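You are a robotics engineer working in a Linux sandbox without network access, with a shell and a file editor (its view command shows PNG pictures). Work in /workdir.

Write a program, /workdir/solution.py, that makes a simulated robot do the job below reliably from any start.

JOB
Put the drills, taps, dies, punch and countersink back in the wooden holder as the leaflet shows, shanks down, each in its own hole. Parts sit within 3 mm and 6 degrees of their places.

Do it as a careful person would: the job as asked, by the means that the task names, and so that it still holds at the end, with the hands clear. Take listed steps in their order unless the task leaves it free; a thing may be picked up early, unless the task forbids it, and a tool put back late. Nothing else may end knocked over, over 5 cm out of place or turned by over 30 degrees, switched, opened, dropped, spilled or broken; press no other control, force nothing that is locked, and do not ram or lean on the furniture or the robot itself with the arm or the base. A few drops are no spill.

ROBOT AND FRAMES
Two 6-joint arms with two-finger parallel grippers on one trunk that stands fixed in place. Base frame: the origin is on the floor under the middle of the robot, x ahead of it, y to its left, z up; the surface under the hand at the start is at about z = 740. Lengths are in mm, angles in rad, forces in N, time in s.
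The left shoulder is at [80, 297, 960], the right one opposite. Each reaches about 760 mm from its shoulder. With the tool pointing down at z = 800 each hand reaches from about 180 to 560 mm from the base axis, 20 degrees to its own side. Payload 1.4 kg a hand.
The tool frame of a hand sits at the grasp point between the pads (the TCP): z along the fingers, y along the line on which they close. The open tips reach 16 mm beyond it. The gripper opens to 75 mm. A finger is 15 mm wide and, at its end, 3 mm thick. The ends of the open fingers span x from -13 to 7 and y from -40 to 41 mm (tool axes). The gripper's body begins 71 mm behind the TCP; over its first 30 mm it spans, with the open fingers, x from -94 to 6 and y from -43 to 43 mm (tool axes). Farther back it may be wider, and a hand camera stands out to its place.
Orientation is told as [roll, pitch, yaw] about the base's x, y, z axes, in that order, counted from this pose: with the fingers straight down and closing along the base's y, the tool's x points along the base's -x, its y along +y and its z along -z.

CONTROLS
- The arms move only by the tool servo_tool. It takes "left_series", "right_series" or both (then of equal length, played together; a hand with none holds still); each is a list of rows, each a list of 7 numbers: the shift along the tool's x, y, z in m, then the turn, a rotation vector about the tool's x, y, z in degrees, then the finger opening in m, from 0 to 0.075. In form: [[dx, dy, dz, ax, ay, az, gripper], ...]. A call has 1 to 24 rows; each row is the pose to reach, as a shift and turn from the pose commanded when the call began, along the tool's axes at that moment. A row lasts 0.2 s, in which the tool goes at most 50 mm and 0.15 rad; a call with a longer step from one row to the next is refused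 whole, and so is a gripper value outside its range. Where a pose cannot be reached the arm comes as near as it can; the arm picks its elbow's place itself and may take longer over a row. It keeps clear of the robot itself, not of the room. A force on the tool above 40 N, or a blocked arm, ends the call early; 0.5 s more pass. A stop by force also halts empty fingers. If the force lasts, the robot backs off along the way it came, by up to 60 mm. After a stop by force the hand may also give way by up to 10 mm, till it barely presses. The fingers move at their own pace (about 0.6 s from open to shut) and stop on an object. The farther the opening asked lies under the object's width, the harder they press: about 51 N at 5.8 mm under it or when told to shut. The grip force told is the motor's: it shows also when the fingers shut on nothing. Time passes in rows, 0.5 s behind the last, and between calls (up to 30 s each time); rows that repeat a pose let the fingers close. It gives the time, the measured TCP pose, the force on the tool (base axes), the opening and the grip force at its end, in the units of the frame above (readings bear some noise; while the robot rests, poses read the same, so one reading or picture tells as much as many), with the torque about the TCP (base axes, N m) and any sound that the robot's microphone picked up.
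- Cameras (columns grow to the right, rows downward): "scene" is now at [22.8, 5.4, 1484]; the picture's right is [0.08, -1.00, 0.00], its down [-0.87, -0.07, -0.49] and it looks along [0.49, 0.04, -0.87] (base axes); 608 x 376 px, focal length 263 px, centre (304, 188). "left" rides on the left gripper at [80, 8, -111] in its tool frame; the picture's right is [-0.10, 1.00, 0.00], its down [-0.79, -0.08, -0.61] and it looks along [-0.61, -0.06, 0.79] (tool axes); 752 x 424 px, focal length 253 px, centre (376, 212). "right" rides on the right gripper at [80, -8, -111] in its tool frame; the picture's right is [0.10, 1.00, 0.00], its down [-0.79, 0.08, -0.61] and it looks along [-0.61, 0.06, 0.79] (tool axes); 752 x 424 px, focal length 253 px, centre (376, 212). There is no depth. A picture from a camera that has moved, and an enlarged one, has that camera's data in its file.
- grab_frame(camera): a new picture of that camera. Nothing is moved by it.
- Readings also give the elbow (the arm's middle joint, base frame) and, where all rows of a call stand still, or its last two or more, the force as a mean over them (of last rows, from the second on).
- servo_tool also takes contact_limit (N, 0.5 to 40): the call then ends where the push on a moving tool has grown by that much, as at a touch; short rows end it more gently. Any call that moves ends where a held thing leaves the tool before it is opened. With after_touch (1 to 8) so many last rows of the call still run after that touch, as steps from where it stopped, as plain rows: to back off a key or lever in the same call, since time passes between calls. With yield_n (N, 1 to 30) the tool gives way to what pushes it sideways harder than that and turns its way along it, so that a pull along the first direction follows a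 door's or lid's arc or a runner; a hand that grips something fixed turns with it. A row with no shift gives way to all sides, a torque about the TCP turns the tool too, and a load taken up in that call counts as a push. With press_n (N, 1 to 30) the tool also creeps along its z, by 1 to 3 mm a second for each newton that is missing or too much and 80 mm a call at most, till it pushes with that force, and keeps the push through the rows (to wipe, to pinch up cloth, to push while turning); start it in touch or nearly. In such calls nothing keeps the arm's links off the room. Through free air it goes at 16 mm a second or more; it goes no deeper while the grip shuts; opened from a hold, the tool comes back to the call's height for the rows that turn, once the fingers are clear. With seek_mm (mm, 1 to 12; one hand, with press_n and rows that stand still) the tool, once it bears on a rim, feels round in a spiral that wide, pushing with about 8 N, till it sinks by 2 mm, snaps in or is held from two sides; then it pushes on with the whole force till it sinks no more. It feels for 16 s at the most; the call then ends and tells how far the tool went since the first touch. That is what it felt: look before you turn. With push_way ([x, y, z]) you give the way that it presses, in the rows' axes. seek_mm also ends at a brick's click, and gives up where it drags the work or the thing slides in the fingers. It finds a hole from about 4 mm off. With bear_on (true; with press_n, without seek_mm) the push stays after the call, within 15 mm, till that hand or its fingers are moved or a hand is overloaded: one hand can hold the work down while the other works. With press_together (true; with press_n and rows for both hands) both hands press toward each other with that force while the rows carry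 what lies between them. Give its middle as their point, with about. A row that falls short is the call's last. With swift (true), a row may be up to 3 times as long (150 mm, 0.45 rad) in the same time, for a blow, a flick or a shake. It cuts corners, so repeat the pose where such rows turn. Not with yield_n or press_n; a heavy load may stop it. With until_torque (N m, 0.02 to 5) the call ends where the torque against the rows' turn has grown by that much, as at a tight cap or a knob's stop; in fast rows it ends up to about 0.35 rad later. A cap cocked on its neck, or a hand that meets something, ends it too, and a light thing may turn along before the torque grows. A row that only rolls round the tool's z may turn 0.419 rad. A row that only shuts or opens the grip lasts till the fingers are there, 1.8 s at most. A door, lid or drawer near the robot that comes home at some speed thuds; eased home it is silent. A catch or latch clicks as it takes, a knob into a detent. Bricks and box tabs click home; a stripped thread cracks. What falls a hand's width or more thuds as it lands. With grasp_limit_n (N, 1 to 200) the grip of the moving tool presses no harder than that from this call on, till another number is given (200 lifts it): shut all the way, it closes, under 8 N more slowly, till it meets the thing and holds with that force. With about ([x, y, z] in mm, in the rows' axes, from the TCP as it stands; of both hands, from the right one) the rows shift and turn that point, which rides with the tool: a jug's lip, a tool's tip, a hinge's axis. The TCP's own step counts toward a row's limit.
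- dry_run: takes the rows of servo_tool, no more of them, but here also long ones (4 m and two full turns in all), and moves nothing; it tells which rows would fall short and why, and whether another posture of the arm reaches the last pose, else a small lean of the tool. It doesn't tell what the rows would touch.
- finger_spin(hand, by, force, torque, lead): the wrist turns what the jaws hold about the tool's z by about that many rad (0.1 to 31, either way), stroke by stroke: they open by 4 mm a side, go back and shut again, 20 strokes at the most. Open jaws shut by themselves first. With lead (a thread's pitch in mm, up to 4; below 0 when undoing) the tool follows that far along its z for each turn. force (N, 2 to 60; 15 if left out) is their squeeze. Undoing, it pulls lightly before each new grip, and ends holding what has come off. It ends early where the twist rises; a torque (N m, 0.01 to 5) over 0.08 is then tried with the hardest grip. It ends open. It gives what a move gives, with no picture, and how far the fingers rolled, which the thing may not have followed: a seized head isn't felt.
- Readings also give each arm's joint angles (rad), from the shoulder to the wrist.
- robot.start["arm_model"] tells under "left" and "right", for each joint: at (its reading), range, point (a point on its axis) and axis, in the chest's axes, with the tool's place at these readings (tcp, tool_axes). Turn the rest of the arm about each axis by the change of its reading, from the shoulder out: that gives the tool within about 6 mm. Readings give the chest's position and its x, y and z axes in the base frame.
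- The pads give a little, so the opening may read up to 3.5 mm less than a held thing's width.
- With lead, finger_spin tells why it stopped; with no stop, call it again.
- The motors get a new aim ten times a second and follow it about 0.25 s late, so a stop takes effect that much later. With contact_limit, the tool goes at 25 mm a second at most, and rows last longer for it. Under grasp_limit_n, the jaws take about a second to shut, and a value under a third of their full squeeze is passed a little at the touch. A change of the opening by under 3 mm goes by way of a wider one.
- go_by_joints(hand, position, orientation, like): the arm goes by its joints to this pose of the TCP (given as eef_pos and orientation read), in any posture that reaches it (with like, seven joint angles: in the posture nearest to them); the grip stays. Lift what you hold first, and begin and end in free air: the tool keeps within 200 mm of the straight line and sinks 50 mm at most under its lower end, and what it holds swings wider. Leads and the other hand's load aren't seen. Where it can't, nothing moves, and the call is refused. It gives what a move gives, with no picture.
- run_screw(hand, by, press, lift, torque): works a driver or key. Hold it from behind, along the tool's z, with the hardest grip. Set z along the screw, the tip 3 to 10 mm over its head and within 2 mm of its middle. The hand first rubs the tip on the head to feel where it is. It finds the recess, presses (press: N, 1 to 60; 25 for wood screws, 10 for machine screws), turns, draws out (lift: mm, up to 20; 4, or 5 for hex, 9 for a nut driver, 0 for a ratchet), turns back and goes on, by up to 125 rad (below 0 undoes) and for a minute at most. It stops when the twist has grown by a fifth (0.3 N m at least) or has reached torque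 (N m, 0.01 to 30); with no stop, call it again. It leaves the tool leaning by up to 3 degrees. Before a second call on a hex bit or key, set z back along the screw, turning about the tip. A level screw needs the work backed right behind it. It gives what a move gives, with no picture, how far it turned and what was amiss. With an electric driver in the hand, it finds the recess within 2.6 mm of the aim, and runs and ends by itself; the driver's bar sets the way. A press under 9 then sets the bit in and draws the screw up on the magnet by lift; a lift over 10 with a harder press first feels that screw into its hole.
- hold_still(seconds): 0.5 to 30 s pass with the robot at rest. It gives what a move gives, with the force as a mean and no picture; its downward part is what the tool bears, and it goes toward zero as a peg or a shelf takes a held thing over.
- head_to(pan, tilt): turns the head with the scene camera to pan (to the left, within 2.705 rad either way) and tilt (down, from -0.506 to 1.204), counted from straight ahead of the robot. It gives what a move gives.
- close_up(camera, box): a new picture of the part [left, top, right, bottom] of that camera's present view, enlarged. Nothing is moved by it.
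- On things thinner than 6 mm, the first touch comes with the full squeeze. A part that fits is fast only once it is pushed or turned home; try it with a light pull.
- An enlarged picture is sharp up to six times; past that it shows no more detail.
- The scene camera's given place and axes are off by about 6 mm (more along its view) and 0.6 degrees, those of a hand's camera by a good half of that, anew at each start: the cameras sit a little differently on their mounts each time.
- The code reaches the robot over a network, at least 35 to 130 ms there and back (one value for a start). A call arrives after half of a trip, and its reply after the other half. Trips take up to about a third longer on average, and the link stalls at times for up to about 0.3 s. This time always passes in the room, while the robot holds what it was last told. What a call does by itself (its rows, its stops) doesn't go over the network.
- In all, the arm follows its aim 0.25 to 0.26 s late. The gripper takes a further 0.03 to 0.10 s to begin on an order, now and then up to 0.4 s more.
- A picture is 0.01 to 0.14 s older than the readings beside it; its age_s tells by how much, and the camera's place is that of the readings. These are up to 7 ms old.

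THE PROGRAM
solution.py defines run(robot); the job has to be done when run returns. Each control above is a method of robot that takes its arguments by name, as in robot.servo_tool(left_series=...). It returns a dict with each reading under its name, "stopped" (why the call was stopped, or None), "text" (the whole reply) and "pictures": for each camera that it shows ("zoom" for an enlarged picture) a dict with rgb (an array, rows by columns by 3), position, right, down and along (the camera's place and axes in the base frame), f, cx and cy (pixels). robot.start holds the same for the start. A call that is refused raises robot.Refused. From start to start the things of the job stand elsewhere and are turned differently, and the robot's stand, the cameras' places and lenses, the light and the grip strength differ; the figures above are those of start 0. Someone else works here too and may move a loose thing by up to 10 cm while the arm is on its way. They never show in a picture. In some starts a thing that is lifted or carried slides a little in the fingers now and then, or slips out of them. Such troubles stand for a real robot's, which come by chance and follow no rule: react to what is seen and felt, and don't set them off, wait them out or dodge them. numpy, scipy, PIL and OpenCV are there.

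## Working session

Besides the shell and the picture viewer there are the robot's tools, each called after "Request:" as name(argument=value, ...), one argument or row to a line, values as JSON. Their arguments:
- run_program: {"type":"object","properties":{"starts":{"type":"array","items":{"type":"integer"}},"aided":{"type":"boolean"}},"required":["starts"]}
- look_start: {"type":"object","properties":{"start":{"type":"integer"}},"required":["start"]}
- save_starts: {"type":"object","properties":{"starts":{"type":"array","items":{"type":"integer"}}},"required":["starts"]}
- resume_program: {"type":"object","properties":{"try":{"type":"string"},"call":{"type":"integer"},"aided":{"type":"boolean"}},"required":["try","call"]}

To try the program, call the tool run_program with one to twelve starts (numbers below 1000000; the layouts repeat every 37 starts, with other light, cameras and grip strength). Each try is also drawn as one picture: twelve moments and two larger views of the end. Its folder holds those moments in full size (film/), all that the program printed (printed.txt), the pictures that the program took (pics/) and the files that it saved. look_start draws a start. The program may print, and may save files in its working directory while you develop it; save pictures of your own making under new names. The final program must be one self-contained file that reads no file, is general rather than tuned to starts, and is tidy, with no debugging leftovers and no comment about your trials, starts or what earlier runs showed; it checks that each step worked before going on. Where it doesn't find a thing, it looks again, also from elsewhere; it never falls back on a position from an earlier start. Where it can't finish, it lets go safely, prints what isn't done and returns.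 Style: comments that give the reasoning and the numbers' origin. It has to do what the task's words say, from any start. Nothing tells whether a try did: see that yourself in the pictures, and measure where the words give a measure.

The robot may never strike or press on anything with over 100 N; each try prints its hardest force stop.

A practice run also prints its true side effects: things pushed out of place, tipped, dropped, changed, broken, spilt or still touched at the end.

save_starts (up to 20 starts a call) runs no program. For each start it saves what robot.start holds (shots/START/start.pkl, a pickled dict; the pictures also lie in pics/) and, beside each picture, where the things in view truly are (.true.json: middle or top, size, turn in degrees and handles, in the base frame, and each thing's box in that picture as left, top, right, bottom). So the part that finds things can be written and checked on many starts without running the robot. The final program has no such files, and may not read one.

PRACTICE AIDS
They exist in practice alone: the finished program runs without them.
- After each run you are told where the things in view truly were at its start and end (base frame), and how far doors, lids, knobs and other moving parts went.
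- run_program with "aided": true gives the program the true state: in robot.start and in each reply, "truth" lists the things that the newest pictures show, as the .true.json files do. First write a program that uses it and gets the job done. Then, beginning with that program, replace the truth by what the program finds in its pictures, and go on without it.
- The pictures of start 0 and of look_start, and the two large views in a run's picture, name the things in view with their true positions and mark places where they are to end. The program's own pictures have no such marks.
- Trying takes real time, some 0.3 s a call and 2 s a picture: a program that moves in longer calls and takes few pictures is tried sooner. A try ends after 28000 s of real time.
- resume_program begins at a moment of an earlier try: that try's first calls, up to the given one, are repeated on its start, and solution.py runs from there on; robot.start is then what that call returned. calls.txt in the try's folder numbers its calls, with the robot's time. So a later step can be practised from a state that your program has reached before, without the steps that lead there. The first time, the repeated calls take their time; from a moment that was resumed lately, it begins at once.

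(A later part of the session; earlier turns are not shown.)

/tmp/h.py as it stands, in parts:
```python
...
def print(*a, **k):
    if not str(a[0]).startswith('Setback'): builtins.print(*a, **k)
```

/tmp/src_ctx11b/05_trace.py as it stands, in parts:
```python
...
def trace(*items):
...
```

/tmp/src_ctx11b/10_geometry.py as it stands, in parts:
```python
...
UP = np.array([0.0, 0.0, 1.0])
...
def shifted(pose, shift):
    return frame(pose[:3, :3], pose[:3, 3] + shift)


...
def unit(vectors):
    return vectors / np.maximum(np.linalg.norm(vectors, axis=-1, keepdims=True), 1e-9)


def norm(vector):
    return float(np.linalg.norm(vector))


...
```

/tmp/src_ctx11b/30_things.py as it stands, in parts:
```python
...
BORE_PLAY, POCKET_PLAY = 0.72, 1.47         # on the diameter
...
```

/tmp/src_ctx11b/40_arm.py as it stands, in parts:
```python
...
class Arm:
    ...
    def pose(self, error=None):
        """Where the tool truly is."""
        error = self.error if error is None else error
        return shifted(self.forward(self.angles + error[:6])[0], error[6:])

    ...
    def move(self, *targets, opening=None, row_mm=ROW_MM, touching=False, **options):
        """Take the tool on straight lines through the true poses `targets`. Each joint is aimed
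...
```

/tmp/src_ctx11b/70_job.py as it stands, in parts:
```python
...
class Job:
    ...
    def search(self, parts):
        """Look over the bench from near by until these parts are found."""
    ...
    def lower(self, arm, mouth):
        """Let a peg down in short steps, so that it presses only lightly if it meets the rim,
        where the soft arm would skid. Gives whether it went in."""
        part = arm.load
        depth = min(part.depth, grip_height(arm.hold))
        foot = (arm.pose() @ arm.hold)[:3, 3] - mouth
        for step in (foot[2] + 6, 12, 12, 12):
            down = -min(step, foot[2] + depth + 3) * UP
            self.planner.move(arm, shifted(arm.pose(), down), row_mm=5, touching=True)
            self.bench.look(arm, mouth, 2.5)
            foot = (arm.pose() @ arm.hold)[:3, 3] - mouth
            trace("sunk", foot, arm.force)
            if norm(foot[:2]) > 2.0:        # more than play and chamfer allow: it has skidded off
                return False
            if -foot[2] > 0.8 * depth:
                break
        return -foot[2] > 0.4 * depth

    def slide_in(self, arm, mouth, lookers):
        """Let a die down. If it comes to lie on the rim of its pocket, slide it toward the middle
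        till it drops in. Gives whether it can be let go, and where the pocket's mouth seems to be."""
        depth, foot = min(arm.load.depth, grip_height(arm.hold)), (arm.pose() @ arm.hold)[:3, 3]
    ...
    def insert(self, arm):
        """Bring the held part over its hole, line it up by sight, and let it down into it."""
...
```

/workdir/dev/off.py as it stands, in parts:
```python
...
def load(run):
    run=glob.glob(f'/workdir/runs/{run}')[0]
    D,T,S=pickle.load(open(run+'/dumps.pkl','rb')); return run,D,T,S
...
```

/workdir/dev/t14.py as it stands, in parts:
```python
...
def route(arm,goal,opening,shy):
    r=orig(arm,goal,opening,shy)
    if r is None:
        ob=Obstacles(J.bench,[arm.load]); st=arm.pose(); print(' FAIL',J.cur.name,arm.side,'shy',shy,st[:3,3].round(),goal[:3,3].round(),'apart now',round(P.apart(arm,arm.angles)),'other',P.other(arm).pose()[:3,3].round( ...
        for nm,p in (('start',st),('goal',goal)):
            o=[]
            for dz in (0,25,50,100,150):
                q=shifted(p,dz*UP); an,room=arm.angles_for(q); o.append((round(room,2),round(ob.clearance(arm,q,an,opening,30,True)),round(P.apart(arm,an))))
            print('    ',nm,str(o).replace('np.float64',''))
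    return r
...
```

Request:
run_program(
  starts=[2145,2200,2204,2208,2212,2216,2220,2224],
  aided=true,
)

```text
start 2145: the program ran to its end; ended at 430 s after 542 calls; force stops 0; side effects: none; picture: runs/043_start2145/film.png
truly, at the start (base frame, mm): smallest twist drill middle [502.0, 277.0, 782.0], turned -100.0 degrees; smallest thread tap middle [422.0, 333.0, 773.0], turned -60.0 degrees; small twist drill middle [415.0, 291.0, 784.0], turned -20.0 degrees; small thread tap middle [509.0, 318.0, 780.0], turned 20.0 degrees; large twist drill middle [552.0, 311.0, 789.0], turned 60.0 degrees; large thread tap middle [545.0, 269.0, 782.0], turned 100.0 degrees; largest twist drill middle [379.0, 340.0, 798.0], turned 140.0 degrees; largest thread tap middle [458.0, 284.0, 785.0], turned -180.0 degrees; red dot punch middle [465.0, 325.0, 789.0], turned -140.0 degrees; gold countersink middle [430.0, 201.0, 767.0], turned 170.0 degrees; smallest thread die middle [333.0, -119.0, 744.0], turned 31.0 degrees; small thread die middle [492.0, -181.0, 745.0], turned 146.0 degrees; large thread die middle [342.0, 31.0, 747.0], turned 80.0 degrees; largest thread die middle [394.0, -238.0, 749.0], turned 44.0 degrees; door lever middle [139.0, 522.0, 1021.0], turned to -0.0 degrees (shut 0.0, open 40.0); white wash rack middle [462.0, 305.0, 752.0], turned -100.0 degrees
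truly, at the end (base frame, mm): smallest twist drill middle [542.0, 133.0, 785.0], turned -116.0 degrees; smallest thread tap middle [500.0, 134.0, 776.0], turned -87.0 degrees; small twist drill middle [542.0, 87.0, 787.0], turned -44.0 degrees; small thread tap middle [501.0, 88.0, 783.0], turned -7.0 degrees; large twist drill middle [542.0, 35.0, 792.0], turned 31.0 degrees; large thread tap middle [500.0, 35.0, 785.0], turned 74.0 degrees; largest twist drill middle [542.0, -22.0, 802.0], turned 98.0 degrees; largest thread tap middle [500.0, -22.0, 788.0], turned 146.0 degrees; red dot punch middle [542.0, -77.0, 792.0], turned -172.0 degrees; gold countersink middle [500.0, -76.0, 775.0], turned 153.0 degrees; smallest thread die middle [452.0, 134.0, 759.0], turned 33.0 degrees; small thread die middle [451.0, 88.0, 760.0], turned 146.0 degrees; large thread die middle [453.0, 36.0, 762.0], turned 98.0 degrees; largest thread die middle [452.0, -23.0, 764.0], turned 45.0 degrees; pin link middle [345.0, -378.0, 760.0], turned -83.0 degrees; pin link middle [413.0, -384.0, 760.0], turned -95.0 degrees
truly, parts that move: door lever turns from 0 (shut) to 40 (open) degrees: -0 at the start, -0 to -0 on the way, -0 at the end
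Setback: the M10 die is not where it was.
All the parts are in the holder.
calls 542 clock 430 real 685 seated 14 setbacks 1 lost 0

start 2200: the program ran to its end; ended at 485 s after 561 calls; force stops 0; side effects: none; picture: runs/043_start2200/film.png
truly, at the start (base frame, mm): smallest twist drill middle [405.0, 283.0, 782.0], turned -86.0 degrees; smallest thread tap middle [314.0, 319.0, 773.0], turned -46.0 degrees; small twist drill middle [317.0, 277.0, 784.0], turned -6.0 degrees; small thread tap middle [402.0, 325.0, 780.0], turned 34.0 degrees; large twist drill middle [445.0, 328.0, 789.0], turned 74.0 degrees; large thread tap middle [449.0, 286.0, 782.0], turned 114.0 degrees; largest twist drill middle [270.0, 315.0, 798.0], turned 154.0 degrees; largest thread tap middle [361.0, 280.0, 785.0], turned -166.0 degrees; red dot punch middle [358.0, 322.0, 789.0], turned -126.0 degrees; gold countersink middle [331.0, 216.0, 767.0], turned -158.0 degrees; smallest thread die middle [416.0, -114.0, 744.0], turned 39.0 degrees; small thread die middle [266.0, -62.0, 745.0], turned 152.0 degrees; large thread die middle [294.0, 39.0, 747.0], turned 37.0 degrees; largest thread die middle [345.0, -219.0, 749.0], turned -130.0 degrees; white wash rack middle [359.0, 301.0, 752.0], turned -86.0 degrees; leaflet middle [570.0, 101.0, 887.0], turned -93.0 degrees
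truly, at the end (base frame, mm): smallest twist drill middle [443.0, 134.0, 785.0], turned -106.0 degrees; smallest thread tap middle [400.0, 133.0, 776.0], turned -74.0 degrees; small twist drill middle [442.0, 88.0, 787.0], turned -31.0 degrees; small thread tap middle [400.0, 88.0, 783.0], turned -2.0 degrees; large twist drill middle [442.0, 36.0, 792.0], turned 35.0 degrees; large thread tap middle [400.0, 35.0, 785.0], turned 79.0 degrees; largest twist drill middle [442.0, -22.0, 802.0], turned 138.0 degrees; largest thread tap middle [401.0, -22.0, 788.0], turned 164.0 degrees; red dot punch middle [442.0, -76.0, 792.0], turned -156.0 degrees; gold countersink middle [400.0, -77.0, 775.0], turned -160.0 degrees; smallest thread die middle [353.0, 134.0, 759.0], turned 7.0 degrees; small thread die middle [352.0, 87.0, 760.0], turned -153.0 degrees; large thread die middle [352.0, 35.0, 762.0], turned 32.0 degrees; largest thread die middle [353.0, -22.0, 764.0], turned -133.0 degrees; white wash rack middle [359.0, 301.0, 752.0], turned -86.0 degrees; pin link middle [313.0, -384.0, 760.0], turned -95.0 degrees
All the parts are in the holder.
calls 561 clock 485 real 757 seated 14 setbacks 0 lost 0

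start 2204: the program ran to its end; ended at 570 s after 707 calls; force stops 0; side effects: none; picture: runs/043_start2204/film.png
truly, at the start (base frame, mm): smallest twist drill middle [570.0, 197.0, 782.0], turned -94.0 degrees; smallest thread tap middle [485.0, 246.0, 773.0], turned -54.0 degrees; small twist drill middle [482.0, 204.0, 784.0], turned -14.0 degrees; small thread tap middle [573.0, 239.0, 780.0], turned 26.0 degrees; large twist drill middle [617.0, 236.0, 789.0], turned 66.0 degrees; large thread tap middle [614.0, 194.0, 782.0], turned 106.0 degrees; largest twist drill middle [442.0, 249.0, 798.0], turned 146.0 degrees; largest thread tap middle [526.0, 201.0, 785.0], turned -174.0 degrees; red dot punch middle [529.0, 243.0, 789.0], turned -134.0 degrees; gold countersink middle [419.0, 117.0, 767.0], turned 84.0 degrees; smallest thread die middle [566.0, -243.0, 744.0], turned 119.0 degrees; small thread die middle [477.0, 21.0, 745.0], turned 38.0 degrees; large thread die middle [645.0, -282.0, 747.0], turned -64.0 degrees; largest thread die middle [478.0, -79.0, 749.0], turned -4.0 degrees; door lever middle [239.0, 472.0, 1021.0], turned to -0.0 degrees (shut 0.0, open 40.0); white wash rack middle [528.0, 222.0, 752.0], turned -94.0 degrees
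truly, at the end (base frame, mm): smallest twist drill middle [642.0, 84.0, 785.0], turned -102.0 degrees; smallest thread tap middle [600.0, 83.0, 776.0], turned -68.0 degrees; small twist drill middle [642.0, 38.0, 787.0], turned -23.0 degrees; small thread tap middle [600.0, 38.0, 783.0], turned 7.0 degrees; large twist drill middle [642.0, -15.0, 792.0], turned 45.0 degrees; large thread tap middle [600.0, -15.0, 785.0], turned 86.0 degrees; largest twist drill middle [642.0, -72.0, 802.0], turned 123.0 degrees; largest thread tap middle [601.0, -72.0, 788.0], turned 165.0 degrees; red dot punch middle [642.0, -127.0, 792.0], turned -163.0 degrees; gold countersink middle [600.0, -126.0, 775.0], turned 52.0 degrees; smallest thread die middle [553.0, 83.0, 759.0], turned 149.0 degrees; small thread die middle [552.0, 37.0, 760.0], turned 45.0 degrees; large thread die middle [552.0, -15.0, 762.0], turned -46.0 degrees; largest thread die middle [553.0, -73.0, 764.0], turned -17.0 degrees; white wash rack middle [527.0, 222.0, 752.0], turned -94.0 degrees; pin link middle [445.0, -428.0, 760.0], turned -83.0 degrees
truly, parts that move: door lever turns from 0 (shut) to 40 (open) degrees: -0 at the start, -0 to -0 on the way, -0 at the end
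Setback: the 14 mm drill does not go into its hole.
All the parts are in the holder.
calls 707 clock 570 real 926 seated 14 setbacks 1 lost 0

start 2208: the program ran to its end; ended at 467 s after 602 calls; force stops 0; side effects: none; picture: runs/043_start2208/film.png
truly, at the start (base frame, mm): smallest twist drill middle [546.0, 179.0, 782.0], turned -102.0 degrees; smallest thread tap middle [469.0, 239.0, 773.0], turned -62.0 degrees; small twist drill middle [460.0, 198.0, 784.0], turned -22.0 degrees; small thread tap middle [555.0, 221.0, 780.0], turned 18.0 degrees; large twist drill middle [598.0, 211.0, 789.0], turned 58.0 degrees; large thread tap middle [589.0, 170.0, 782.0], turned 98.0 degrees; largest twist drill middle [426.0, 249.0, 798.0], turned 138.0 degrees; largest thread tap middle [503.0, 189.0, 785.0], turned 178.0 degrees; red dot punch middle [512.0, 230.0, 789.0], turned -142.0 degrees; gold countersink middle [580.0, 324.0, 767.0], turned -72.0 degrees; smallest thread die middle [552.0, -186.0, 744.0], turned 172.0 degrees; small thread die middle [567.0, -259.0, 745.0], turned -7.0 degrees; large thread die middle [402.0, -43.0, 747.0], turned -151.0 degrees; largest thread die middle [671.0, -345.0, 749.0], turned 58.0 degrees; door lever middle [239.0, 472.0, 1021.0], turned to -0.0 degrees (shut 0.0, open 40.0); white wash rack middle [507.0, 209.0, 752.0], turned -102.0 degrees
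truly, at the end (base frame, mm): smallest twist drill middle [642.0, 84.0, 785.0], turned -108.0 degrees; smallest thread tap middle [600.0, 84.0, 776.0], turned -74.0 degrees; small twist drill middle [642.0, 37.0, 787.0], turned -35.0 degrees; small thread tap middle [600.0, 38.0, 783.0], turned 0.0 degrees; large twist drill middle [642.0, -14.0, 792.0], turned 39.0 degrees; large thread tap middle [600.0, -14.0, 785.0], turned 80.0 degrees; largest twist drill middle [642.0, -73.0, 802.0], turned 113.0 degrees; largest thread tap middle [600.0, -73.0, 788.0], turned 158.0 degrees; red dot punch middle [642.0, -126.0, 792.0], turned -169.0 degrees; gold countersink middle [600.0, -127.0, 775.0], turned -102.0 degrees; smallest thread die middle [553.0, 84.0, 759.0], turned -163.0 degrees; small thread die middle [553.0, 38.0, 760.0], turned 13.0 degrees; large thread die middle [553.0, -14.0, 762.0], turned -158.0 degrees; largest thread die middle [552.0, -73.0, 764.0], turned 88.0 degrees; door lever middle [239.0, 472.0, 1021.0], turned to -0.0 degrees (shut 0.0, open 40.0); white wash rack middle [506.0, 209.0, 752.0], turned -102.0 degrees
truly, parts that move: door lever turns from 0 (shut) to 40 (open) degrees: -0 at the start, -0 to -0 on the way, -0 at the end
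All the parts are in the holder.
calls 602 clock 468 real 766 seated 14 setbacks 0 lost 0

start 2212: the program ran to its end; ended at 472 s after 556 calls; force stops 0; side effects: none; picture: runs/043_start2212/film.png
truly, at the start (base frame, mm): smallest twist drill middle [515.0, 200.0, 782.0], turned -62.0 degrees; smallest thread tap middle [418.0, 196.0, 773.0], turned -22.0 degrees; small twist drill middle [437.0, 159.0, 784.0], turned 18.0 degrees; small thread tap middle [495.0, 237.0, 780.0], turned 58.0 degrees; large twist drill middle [534.0, 258.0, 789.0], turned 98.0 degrees; large thread tap middle [554.0, 221.0, 782.0], turned 138.0 degrees; largest twist drill middle [379.0, 175.0, 798.0], turned 178.0 degrees; largest thread tap middle [476.0, 179.0, 785.0], turned -142.0 degrees; red dot punch middle [456.0, 217.0, 789.0], turned -102.0 degrees; gold countersink middle [453.0, 317.0, 767.0], turned -82.0 degrees; smallest thread die middle [449.0, -171.0, 744.0], turned -152.0 degrees; small thread die middle [395.0, -69.0, 745.0], turned 66.0 degrees; large thread die middle [388.0, 12.0, 747.0], turned -53.0 degrees; largest thread die middle [361.0, -227.0, 749.0], turned 164.0 degrees; door lever middle [139.0, 472.0, 1021.0], turned to -0.0 degrees (shut 0.0, open 40.0); white wash rack middle [466.0, 198.0, 752.0], turned -62.0 degrees
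truly, at the end (base frame, mm): smallest twist drill middle [542.0, 83.0, 785.0], turned -94.0 degrees; smallest thread tap middle [500.0, 83.0, 776.0], turned -34.0 degrees; small twist drill middle [542.0, 38.0, 787.0], turned 12.0 degrees; small thread tap middle [500.0, 38.0, 783.0], turned 36.0 degrees; large twist drill middle [542.0, -14.0, 792.0], turned 73.0 degrees; large thread tap middle [500.0, -15.0, 785.0], turned 112.0 degrees; largest twist drill middle [542.0, -72.0, 802.0], turned 163.0 degrees; largest thread tap middle [500.0, -72.0, 788.0], turned -156.0 degrees; red dot punch middle [542.0, -126.0, 792.0], turned -122.0 degrees; gold countersink middle [500.0, -126.0, 775.0], turned -108.0 degrees; smallest thread die middle [452.0, 83.0, 759.0], turned 164.0 degrees; small thread die middle [453.0, 38.0, 760.0], turned 91.0 degrees; large thread die middle [453.0, -14.0, 762.0], turned -31.0 degrees; largest thread die middle [452.0, -72.0, 764.0], turned 170.0 degrees; white wash rack middle [466.0, 198.0, 752.0], turned -62.0 degrees; pin link middle [345.0, -428.0, 760.0], turned -83.0 degrees
truly, parts that move: door lever turns from 0 (shut) to 40 (open) degrees: -0 at the start, -0 to -0 on the way, -0 at the end
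All the parts are in the holder.
calls 556 clock 472 real 730 seated 14 setbacks 0 lost 0

start 2216: the program ran to its end; ended at 428 s after 551 calls; force stops 0; side effects: none; picture: runs/043_start2216/film.png
truly, at the start (base frame, mm): smallest twist drill middle [525.0, 248.0, 782.0], turned -85.0 degrees; smallest thread tap middle [434.0, 281.0, 773.0], turned -45.0 degrees; small twist drill middle [438.0, 239.0, 784.0], turned -5.0 degrees; small thread tap middle [521.0, 290.0, 780.0], turned 35.0 degrees; large twist drill middle [565.0, 294.0, 789.0], turned 75.0 degrees; large thread tap middle [569.0, 252.0, 782.0], turned 115.0 degrees; largest twist drill middle [390.0, 277.0, 798.0], turned 155.0 degrees; largest thread tap middle [481.0, 244.0, 785.0], turned -165.0 degrees; red dot punch middle [478.0, 285.0, 789.0], turned -125.0 degrees; gold countersink middle [397.0, 148.0, 767.0], turned 10.0 degrees; smallest thread die middle [545.0, -283.0, 744.0], turned -27.0 degrees; small thread die middle [435.0, -104.0, 745.0], turned 62.0 degrees; large thread die middle [436.0, -28.0, 747.0], turned 3.0 degrees; largest thread die middle [393.0, -222.0, 749.0], turned 90.0 degrees; door lever middle [189.0, 522.0, 1021.0], turned to -0.0 degrees (shut 0.0, open 40.0); white wash rack middle [480.0, 264.0, 752.0], turned -85.0 degrees
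truly, at the end (base frame, mm): smallest twist drill middle [592.0, 134.0, 785.0], turned -96.0 degrees; smallest thread tap middle [550.0, 133.0, 776.0], turned -60.0 degrees; small twist drill middle [592.0, 87.0, 787.0], turned -16.0 degrees; small thread tap middle [550.0, 88.0, 783.0], turned 16.0 degrees; large twist drill middle [592.0, 35.0, 792.0], turned 51.0 degrees; large thread tap middle [550.0, 35.0, 785.0], turned 93.0 degrees; largest twist drill middle [592.0, -22.0, 802.0], turned 129.0 degrees; largest thread tap middle [550.0, -22.0, 788.0], turned 169.0 degrees; red dot punch middle [592.0, -77.0, 792.0], turned -148.0 degrees; gold countersink middle [550.0, -76.0, 775.0], turned 7.0 degrees; smallest thread die middle [502.0, 134.0, 759.0], turned 16.0 degrees; small thread die middle [503.0, 87.0, 760.0], turned 66.0 degrees; large thread die middle [502.0, 36.0, 762.0], turned 27.0 degrees; largest thread die middle [503.0, -22.0, 764.0], turned 99.0 degrees; white wash rack middle [479.0, 264.0, 752.0], turned -84.0 degrees; pin link middle [395.0, -378.0, 760.0], turned -83.0 degrees
truly, parts that move: door lever turns from 0 (shut) to 40 (open) degrees: -0 at the start, -0 to -0 on the way, -0 at the end
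Setback: the M12 die is not where it was.
All the parts are in the holder.
calls 551 clock 428 real 691 seated 14 setbacks 1 lost 0

start 2220: the program ran to its end; ended at 463 s after 549 calls; force stops 0; side effects: none; picture: runs/043_start2220/film.png
truly, at the start (base frame, mm): smallest twist drill middle [397.0, 228.0, 782.0], turned -80.0 degrees; smallest thread tap middle [303.0, 253.0, 773.0], turned -40.0 degrees; small twist drill middle [310.0, 212.0, 784.0], turned 0.0 degrees; small thread tap middle [389.0, 269.0, 780.0], turned 40.0 degrees; large twist drill middle [433.0, 277.0, 789.0], turned 80.0 degrees; large thread tap middle [440.0, 235.0, 782.0], turned 120.0 degrees; largest twist drill middle [259.0, 246.0, 798.0], turned 160.0 degrees; largest thread tap middle [353.0, 220.0, 785.0], turned -160.0 degrees; red dot punch middle [346.0, 261.0, 789.0], turned -120.0 degrees; gold countersink middle [250.0, 107.0, 767.0], turned 87.0 degrees; smallest thread die middle [273.0, -131.0, 744.0], turned -139.0 degrees; small thread die middle [247.0, -198.0, 745.0], turned -114.0 degrees; large thread die middle [233.0, -3.0, 747.0], turned -75.0 degrees; largest thread die middle [354.0, -313.0, 749.0], turned -5.0 degrees; white wash rack middle [350.0, 240.0, 752.0], turned -80.0 degrees; leaflet middle [543.0, 22.0, 887.0], turned -89.0 degrees
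truly, at the end (base frame, mm): smallest twist drill middle [442.0, 84.0, 785.0], turned -98.0 degrees; smallest thread tap middle [400.0, 83.0, 776.0], turned -30.0 degrees; small twist drill middle [442.0, 37.0, 787.0], turned 5.0 degrees; small thread tap middle [400.0, 38.0, 783.0], turned 9.0 degrees; large twist drill middle [442.0, -15.0, 792.0], turned 43.0 degrees; large thread tap middle [400.0, -14.0, 785.0], turned 88.0 degrees; largest twist drill middle [442.0, -72.0, 802.0], turned 160.0 degrees; largest thread tap middle [400.0, -73.0, 788.0], turned 148.0 degrees; red dot punch middle [442.0, -127.0, 792.0], turned -139.0 degrees; gold countersink middle [400.0, -126.0, 775.0], turned 91.0 degrees; smallest thread die middle [352.0, 84.0, 759.0], turned -165.0 degrees; small thread die middle [352.0, 38.0, 760.0], turned -162.0 degrees; large thread die middle [351.0, -14.0, 762.0], turned -21.0 degrees; largest thread die middle [352.0, -71.0, 764.0], turned 14.0 degrees; white wash rack middle [349.0, 241.0, 752.0], turned -80.0 degrees; pin link middle [313.0, -434.0, 760.0], turned -95.0 degrees
All the parts are in the holder.
calls 549 clock 463 real 704 seated 14 setbacks 0 lost 0

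start 2224: the program ran to its end; ended at 485 s after 583 calls; force stops 0; side effects: none; picture: runs/043_start2224/film.png
truly, at the start (base frame, mm): smallest twist drill middle [397.0, 244.0, 782.0], turned -54.0 degrees; smallest thread tap middle [301.0, 226.0, 773.0], turned -14.0 degrees; small twist drill middle [326.0, 192.0, 784.0], turned 26.0 degrees; small thread tap middle [373.0, 278.0, 780.0], turned 66.0 degrees; large twist drill middle [408.0, 304.0, 789.0], turned 106.0 degrees; large thread tap middle [433.0, 270.0, 782.0], turned 146.0 degrees; largest twist drill middle [266.0, 200.0, 798.0], turned -174.0 degrees; largest thread tap middle [362.0, 218.0, 785.0], turned -134.0 degrees; red dot punch middle [337.0, 252.0, 789.0], turned -94.0 degrees; gold countersink middle [205.0, 201.0, 767.0], turned -40.0 degrees; smallest thread die middle [277.0, -27.0, 744.0], turned -96.0 degrees; small thread die middle [422.0, -141.0, 745.0], turned 82.0 degrees; large thread die middle [246.0, 48.0, 747.0], turned -156.0 degrees; largest thread die middle [356.0, -125.0, 749.0], turned -116.0 degrees; white wash rack middle [349.0, 235.0, 752.0], turned -54.0 degrees; leaflet middle [545.0, 60.0, 887.0], turned -89.0 degrees
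truly, at the end (base frame, mm): smallest twist drill middle [442.0, 133.0, 785.0], turned -48.0 degrees; smallest thread tap middle [401.0, 134.0, 776.0], turned -23.0 degrees; small twist drill middle [442.0, 87.0, 787.0], turned 19.0 degrees; small thread tap middle [400.0, 87.0, 783.0], turned 41.0 degrees; large twist drill middle [442.0, 35.0, 792.0], turned 73.0 degrees; large thread tap middle [400.0, 36.0, 785.0], turned 113.0 degrees; largest twist drill middle [442.0, -22.0, 802.0], turned 169.0 degrees; largest thread tap middle [400.0, -22.0, 788.0], turned -153.0 degrees; red dot punch middle [442.0, -76.0, 792.0], turned -99.0 degrees; gold countersink middle [400.0, -76.0, 775.0], turned -129.0 degrees; smallest thread die middle [352.0, 134.0, 759.0], turned -113.0 degrees; small thread die middle [352.0, 89.0, 760.0], turned 110.0 degrees; large thread die middle [353.0, 36.0, 762.0], turned -106.0 degrees; largest thread die middle [352.0, -22.0, 764.0], turned 176.0 degrees; white wash rack middle [349.0, 235.0, 752.0], turned -54.0 degrees; pin link middle [313.0, -384.0, 760.0], turned -95.0 degrees
Setback: the left arm was stopped: out of reach.
All the parts are in the holder.
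calls 583 clock 485 real 780 seated 14 setbacks 1 lost 0
```

```bash
cd /workdir/runs; grep -h " leaflet " 043_*/trace.txt | awk '{printf "%s %s %s %s; ", $1,$3,$4,$5} END {print ""}'; n=$(grep -m1 SETBACK 043_start2204/trace.txt | sed 's/#\([0-9]*\).*/\1/'); echo $n; awk -v N=$n '{n=substr($1,2)+0; if(n>=25 && n<=N+40) print}' 043_start2204/trace.txt | grep -E "hover|sunk|grip|SETB|settle|pick|gap|staging|set down" | cut -c1-90 | head -70
```

```text
#7 0.68 [99 -116; #7 0.85 [91 -136; #20 1.09 [79 -132; #7 0.74 [119 -16; #7 0.91 [111 -28; #17 1.6 [115 -24; #7 0.89 [75 -48; #7 1.02 [75 -48; #21 1.27 [71 -48; #7 0.89 [115 -32; #7 0.92 [115 -36; #19 1 [115 -32; #34 1.4 [115 -32; #46 1.77 [115 -32; #53 2.4 [115 -32; #7 0.9 [119 -120; #7 1.26 [119 -120; #17 1.54 [119 -120; #23 2.01 [119 -120; #30 2.18 [115 -120; #37 2.68 [115 -120; #44 3.21 [115 -120; #7 0.95 [95 -112; #7 1.1 [95 -112; #19 1.38 [95 -112; #7 0.75 [87 -64; #7 1.31 [87 -64; #20 1.76 [87 -64; #7 0.91 [87 -72; #7 1.32 [87 -72; #18 1.78 [87 -72; #26 2.38 [87 -72; #33 2.44 [87 -72; 
131
#29 pick miss [2.56 -1.02 2.22]
#31 pick miss [-2.03 -3.13 -1.67]
#33 pick miss [-1.76 0.03 0.21]
#34 gap 14 mm drill 13
#45 hover miss [-2.53 -2.08 1.57]
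#48 hover miss [1.21 2.18 -0.15]
#51 hover miss [0.51 0.99 4.05]
#53 sunk [1.11 0.22 -1.51] [-11.3 7.8 3.8]
#55 sunk [1.06 -0.05 -1.54] [-7.8 4.8 4.6]
#57 sunk [1.05 -0.37 -1.62] [-9.3 6.3 4.5]
#59 sunk [0.98 -0.57 -1.59] [-7.1 5.5 5.4]
#65 hover miss [2.43 -0.86 3.31]
#68 hover miss [3.15 -0.12 9.16]
#71 hover miss [2.58 -0.33 8.29]
#74 hover miss [-0.82 0.27 3.79]
#76 sunk [0.55 -0.52 -1.83] [-7.3 5.4 2.6]
#78 sunk [0.64 -0.55 -1.89] [-11 7.6 4.8]
#80 sunk [0.56 -0.49 -1.9] [-10.9 8.4 6.1]
#82 sunk [0.7 -0.57 -1.65] [-9.3 6.9 6.4]
#88 hover miss [-0.71 -3.27 3.61]
#91 hover miss [-0.46 -2.47 7.91]
#94 hover miss [-2.05 -0.51 1.37]
#97 hover miss [1.3 4.84 0.32]
#100 hover miss [0.65 0.81 6.25]
#102 sunk [1.02 -0.59 -1.4] [-3.8 1.6 1.5]
#104 sunk [0.98 -0.65 -1.38] [-8.3 6.5 4.9]
#106 sunk [1.21 -0.8 -1.11] [0.6 1.1 5.1]
#108 sunk [1.25 -0.82 -1.09] [-0.9 1.5 6.1]
#114 hover miss [-0.44 -0.11 0.82]
#116 sunk [2.48 -2.05 0.46] [-3.3 2.4 0.7]
#122 hover miss [0.21 0.22 -1.31]
#124 sunk [1.47 -0.73 -1.03] [1.3 -0.6 1.2]
#126 sunk [1.49 -0.85 -1.1] [-12.6 8.7 4.7]
#128 sunk [1.46 -0.86 -1.03] [-5.3 4.3 4.5]
#130 sunk [1.51 -0.88 -1.04] [-9.8 7.8 5.2]
#131 SETBACK the 14 mm drill does not go into its hole
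#140 hover miss [-4.13 -1.04 0.09]
#143 hover miss [1.9 -2.91 6.94]
#146 hover miss [-0.51 1.1 1.38]
#149 hover miss [0.32 1.78 2.96]
#152 hover miss [2.38 2.32 1.54]
#155 hover miss [-1.22 1.93 2.35]
#158 hover miss [1.66 -0.51 11.52]
#161 hover miss [0.81 -2.03 3.22]
#164 hover miss [-0.88 -1.45 2.56]
#167 hover miss [-1.86 0.61 -0.4]
#170 hover miss [0.95 -0.3 8.19]
```

```bash
cd /workdir/runs; grep -B8 -A6 SETBACK 043_start2224/trace.txt | grep -v -E "gold|refine|die [0-9] " | cut -c1-220; n=$(grep -m1 SETBACK 043_start2224/trace.txt | sed 's/#\([0-9]*\).*/\1/'); awk -v N=$n '{n=substr($1,2)+0; if(n>=N-3 && n<=N+3) print}' 043_start2224/moves.txt | sed 's/  */ /g; s/elbow \[[^]]*\]//' | cut -c1-170
```

```text
#367 check M8 tap [0.55 0.61] 0.34
#367 settle M8 tap [0.29 -0.08 0.42] 1.22
#367 grip countersink [left 50 35]
#371 orient left False [481 121] [0.76 0.99] [3.5 0.91 0.11 -0 -0.01 0] [-0.02 0.19]
#372 orient left False [326 70] [0.76 0.9] [0.26 0.25 0.02 -0 0 -0] [-0.01 0.16]
#372 examine countersink [-194.69 69.17 0] [0.01 -0.02 -0.02] [0.75 1]
#374 TEXT 374 left hand out of reach, approached as far as the arm can: row 1 (row 1: the arm would meet the robot's body; short by 4.0 mm and 0.0 rad)
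#374 SETBACK the left arm was stopped: out of reach
#375 grip countersink [right 57 35]
#380 orient right False [85] [0.9] [-0.62 -1.82 -3.51 -0.01 -0 -0] [0.01 0.01]
#381 orient right False [40] [0.66] [-0.08 0.04 0.03 -0 -0 0] [0.09 -0.08]
#381 examine countersink [-195.15 67.59 0] [0.01 -0.22 0.12] [0.94 1]
#384 orient right False [54] [0.84] [0.74 -0.44 -0.91 -0.01 -0 -0] [-0.03 -0.03]
#373 left rows 1 pos [202. 210. 822.] ori [-0.05 -0.88 -1.66] F [1. 1. 1.] gap 35.4  q [-0.06 -0.04 0. 2.7 0.72 0.72 -1.85] by move<pick
#374 left rows 5 pos [202. 211. 817.] ori [-0.06 -0.88 -1.65] F [ 1. -1. 1.] gap 35.4  q [-0.06 -0. 0. 2.7 0.7 0.72 -1.85] by move<close_in
#375 left rows 2 pos [200. 210. 851.] ori [-0.06 -0.88 -1.65] F [-0. 2. -4.] gap 35.4  q [-0.05 -0.16 0. 2.64 0.9 0.72 -1.84] by move<recover
#376 left rows 3 pos [200. 210. 922.] ori [-0.06 -0.88 -1.65] F [-1. -1. -2.] gap 35.4  q [-0.05 -0.32 0. 2.44 1.26 0.72 -1.84] by move<follow
#377 left rows 21 pos [312. 302. 960.] ori [ 0.01 -0.08 0.09] F [-4. -1. -3.] gap 35.4  q [-0.01 0.03 0. 1.87 1.17 1.59 0.08] by move<follow
```

```bash
cd /workdir/dev; cat > t64.py <<'E'
import glob,re,numpy as np,collections
num=lambda s:[float(x) for x in s.split()]
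st=collections.defaultdict(list); stalls=[]
for f in sorted(glob.glob('/workdir/runs/0[34]*/trace.txt')):
    if f.split('/')[3]<'033': continue
    s=int(re.search(r'start(\d+)',f)[1]); cur=None; seq=[]; hov=0; lows=0
    def flush():
        global seq,lows
        if seq:
            lows+=1
            if len(seq)>1 and seq[0][2]>-3.5: stalls.append((s%37,cur,np.array(seq)))
        seq=[]
    for l in open(f):
        m=re.match(r'#\d+ gap (.*) [\d.]+$',l)
        if m: cur=m[1]; hov=0; lows=0; seq=[]
        if cur and 'die' not in cur:
            if 'hover miss' in l: flush(); hov+=1
            m=re.match(r'#\d+ sunk \[(.*?)\] \[(.*?)\]',l)
            if m: seq.append(num(m[1])+num(m[2]))
            if ' check ' in l and hov: flush(); st[s%37].append((hov,lows)); hov=0
print({l:(round(np.mean([a for a,b in v]),1),max(a for a,b in v),max(b for a,b in v)) for l,v in sorted(st.items())})
print('insertions',sum(map(len,st.values())),'stalls',len(stalls),'then in',sum(q[-1,2]<-6 for _,_,q in stalls))
for l,c,q in stalls:
    if q[-1,2]>-6: print(l,c,q[0,:3],q[-1,:3],q[-1,5],len(q))
E
python3 t64.py | sed 's/np.float64//g' | cut -c1-900 | head -40
```

```text
{0: ((2.6), 6, 1), 1: ((2.5), 5, 1), 2: ((3.2), 6, 1), 3: ((2.7), 5, 1), 4: ((3.4), 6, 1), 5: ((2.8), 6, 2), 6: ((2.3), 3, 1), 7: ((2.8), 5, 1), 8: ((2.2), 5, 1), 9: ((2.9), 4, 1), 10: ((3.2), 5, 1), 11: ((2.4), 4, 1), 12: ((3.4), 7, 1), 14: ((3.5), 7, 4), 15: ((3.1), 6, 2), 17: ((3.0), 7, 1), 18: ((3.0), 6, 1), 19: ((3.3), 6, 1), 20: ((2.1), 4, 1), 21: ((3.8), 25, 6), 22: ((2.2), 4, 1), 23: ((2.8), 4, 1), 25: ((3.6), 5, 1), 26: ((4.2), 7, 1), 27: ((3.8), 10, 4), 28: ((2.6), 7, 1), 29: ((2.6), 5, 1), 30: ((2.4), 6, 2), 31: ((2.9), 4, 1), 33: ((3.1), 8, 1), 34: ((4.0), 7, 1), 36: ((3.1), 8, 3)}
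insertions 469 stalls 74 then in 53
21 8.5 mm drill [ 0.72 -0.54 -0.88] [ 0.88 -0.38 -1.05] 6.6 4
15 countersink [ 1.18  0.09 -0.95] [ 6.31  4.15 -1.01] 5.8 2
27 8.5 mm drill [ 0.6  -0.66 -1.74] [ 3.78 -2.14 -1.72] 6.0 2
27 M12 tap [-0.26 -0.31 -0.44] [ 3.21 -1.97 -0.5 ] 8.6 2
27 M12 tap [ 1.19  0.37 -0.13] [ 4.3  -1.55 -0.26] 7.6 2
27 M12 tap [ 1.2  -0.76  0.97] [ 7.23 -6.46  1.2 ] 4.4 2
27 M12 tap [ 0.87 -1.2  -1.59] [ 7.68 -5.32 -0.84] 3.5 2
27 M12 tap [ 1.46 -1.   -1.72] [ 5.29 -3.28 -1.97] 5.2 2
27 M12 tap [ 1.31 -1.47 -1.18] [ 5.39 -3.59 -1.35] 5.4 2
30 M16 tap [ 0.28 -0.44 -0.89] [ 4.16 -3.71 -0.72] 6.7 2
14 10.2 mm drill [ 1.02 -0.25 -1.51] [ 2.74 -1.18 -1.47] 9.1 3
14 M8 tap [ 0.68 -0.3  -1.36] [ 7.48 -2.88 -1.56] 9.5 2
14 countersink [ 0.68 -1.3  -0.55] [ 2.02 -2.54 -0.61] 7.0 2
27 punch [ 1.   -0.61 -1.18] [ 1.36 -0.59 -1.26] 5.8 4
36 countersink [ 0.57 -0.54 -1.31] [ 2.86 -1.97 -1.25] 6.1 2
36 countersink [ 0.73 -0.56 -1.45] [ 4.35 -2.37 -1.4 ] 5.5 2
21 14 mm drill [ 1.11  0.22 -1.51] [ 0.98 -0.57 -1.59] 5.4 4
21 14 mm drill [ 0.55 -0.52 -1.83] [ 0.7  -0.57 -1.65] 6.4 4
21 14 mm drill [ 1.02 -0.59 -1.4 ] [ 1.25 -0.82 -1.09] 6.1 4
21 14 mm drill [ 1.47 -0.73 -1.03] [ 1.51 -0.88 -1.04] 5.2 4
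21 6.8 mm drill [ 1.23 -1.43 -0.42] [ 1.28 -0.55 -1.1 ] 6.3 4
```

```bash
cd /workdir/dev; cat >> t64.py <<'E'
import json
Hs=json.load(open('holders2.json'))
for name,ok in (('in',True),('failed',False)):
    A=[]
    for l,c,q in stalls:
        if (q[-1,2]<-6)==ok:
            o=np.array(Hs[str(l)][:2])+(20,-90)-(80,297); r=np.hypot(*o); o/=r
            A.append((round(q[0,:2]@o,1),round(q[0,:2]@(-o[1],o[0]),1),q[0,2],len(q),round(r)))
    A=np.array(sorted(A)); print(name); np.set_printoptions(linewidth=400,suppress=True); print(A.T)
E
python3 t64.py | sed -n '/^in$/,$p' | sed 's/  */ /g' | cut -c1-420
```

```text
in
[[ -0.3 -0.3 -0.2 -0.1 -0.1 -0. 0.1 0.2 0.2 0.3 0.4 0.4 0.4 0.4 0.5 0.5 0.5 0.5 0.6 0.6 0.6 0.6 0.6 0.6 0.7 0.7 0.7 0.7 0.7 0.7 0.7 0.7 0.7 0.8 0.8 0.8 0.8 0.8 0.9 0.9 0.9 0.9 0.9 1. 1. 1. 1. 1.1 1.2 1.2 1.3 1.6 1.7 ]
 [ -0.4 -0.3 -0.1 -0.3 0.2 -0.2 0.4 -0.7 -0.3 -0.2 -0.5 -0.4 -0.3 -0.1 -0.1 -0.1 0.4 0.5 -0.1 -0.1 -0. 0.3 0.3 0.5 -1.3 -0.5 -0.3 -0.2 -0.2 -0.2 0.3 0.4 0.4 -0.5 -0.4 -0.1 -0. 0.3 -0.4 -0.1 0. 0.1 0.3 -0.5 -0. 0.5 0.6 -0.4 -0.2 -0.2 0.3 0.1 -0.4 ]
 [ -3.24 -3.21 -3.37 -2. -3.38 -3.07 -2.82 -2.25 -3.44 -3.31 -2.4 -1.34 -2.89 -1.31 -1.75 -1.35 -2.02 -1.75 -2.43 -2.37 -1.82 -2.59 -0.93 -2.54 -0.52 -0.57 -3.49 -1.66 -1.23 -0.73 -1.88 -1.95 0.01 -1.08 -1.91 -1.89 -1.48 -2.44 -1.6 -1.79 -2.37 -1.18 -2.01 -1.18 -1.78 -1.25 -0.86 -0.74 -1.75 -0.82 -0.67 -1.09 -0.06]
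 [ 3. 3. 3. 3. 3. 3. 3. 3. 3. 3. 3. 3. 3. 3. 3. 3. 3. 3. 3. 3. 3. 3. 3. 3. 3. 4. 3. 3. 3. 3. 3. 3. 4. 3. 4. 3. 3. 3. 3. 3. 3. 4. 3. 3. 4. 3. 4. 3. 3. 4. 4. 3. 4. ]
 [556. 457. 479. 424. 530. 556. 557. 556. 619. 462. 539. 529. 557. 430. 572. 424. 530. 494. 501. 519. 306. 460. 482. 556. 494. 529. 433. 609. 460. 457. 505. 572. 539. 619. 556. 430. 306. 424. 562. 468. 529. 433. 459. 306. 485. 424. 556. 457. 462. 462. 424. 530. 460. ]]
failed
[[ -0.1 0.5 0.7 0.7 0.8 0.8 0.9 0.9 0.9 0.9 1. 1. 1.2 1.2 1.2 1.4 1.4 1.6 1.8 1.8 1.9 ]
 [ -0.4 -0.2 -0.2 0.1 -0.2 1. -0.2 -0.1 -0.1 0.7 0.3 0.6 -0.8 -0. 0. -0.5 0. 0.1 -0.6 -0. -0.5 ]
 [ -0.44 -0.89 -1.83 -1.36 -1.31 -0.13 -1.74 -1.45 -0.88 -1.51 -1.51 -0.95 -0.55 -1.4 -1.18 -1.59 0.97 -1.03 -0.42 -1.72 -1.18]
 [ 2. 2. 4. 2. 2. 2. 2. 2. 4. 4. 3. 2. 2. 4. 4. 2. 2. 4. 4. 2. 2. ]
 [519. 457. 609. 501. 494. 519. 519. 494. 609. 609. 501. 485. 501. 609. 519. 519. 519. 609. 609. 519. 519. ]]
```

```bash
cd /workdir/dev; python3 - <<'E'
import sys; sys.path.insert(0,'/workdir/dev'); from sub import *
sub('70_job.py',
('''        foot = (arm.pose() @ arm.hold)[:3, 3] - mouth
        for step in (foot[2] + 6, 12, 12, 12):
            down = -min(step, foot[2] + depth + 3) * UP
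            self.planner.move(arm, shifted(arm.pose(), down), row_mm=5, touching=True)
''','''        foot, inward = (arm.pose() @ arm.hold)[:3, 3] - mouth, 0
        for step in (foot[2] + 6, 12, 12, 12):
            down = -min(step, foot[2] + depth + 3) * UP
            self.planner.move(arm, shifted(arm.pose(), down + inward), row_mm=5, touching=True)
'''),
('''            if -foot[2] > 0.8 * depth:
                break
''','''            if -foot[2] > 0.8 * depth:
                break
            # On the chamfer it is steered to the middle, and by the 2 mm more that the arm gives way.
            aside = foot * [1, 1, 0]
            caught = foot[2] > -2.5 and norm(aside) > BORE_PLAY / 2
            inward = -aside - 2 * unit(aside) if caught else 0
'''))
E
./build.sh dev/harness.py; python3 -c "print([s%37 for s in (2241,2247,2234,2256,2232)])"
```

```text
[21, 27, 14, 36, 12]
```

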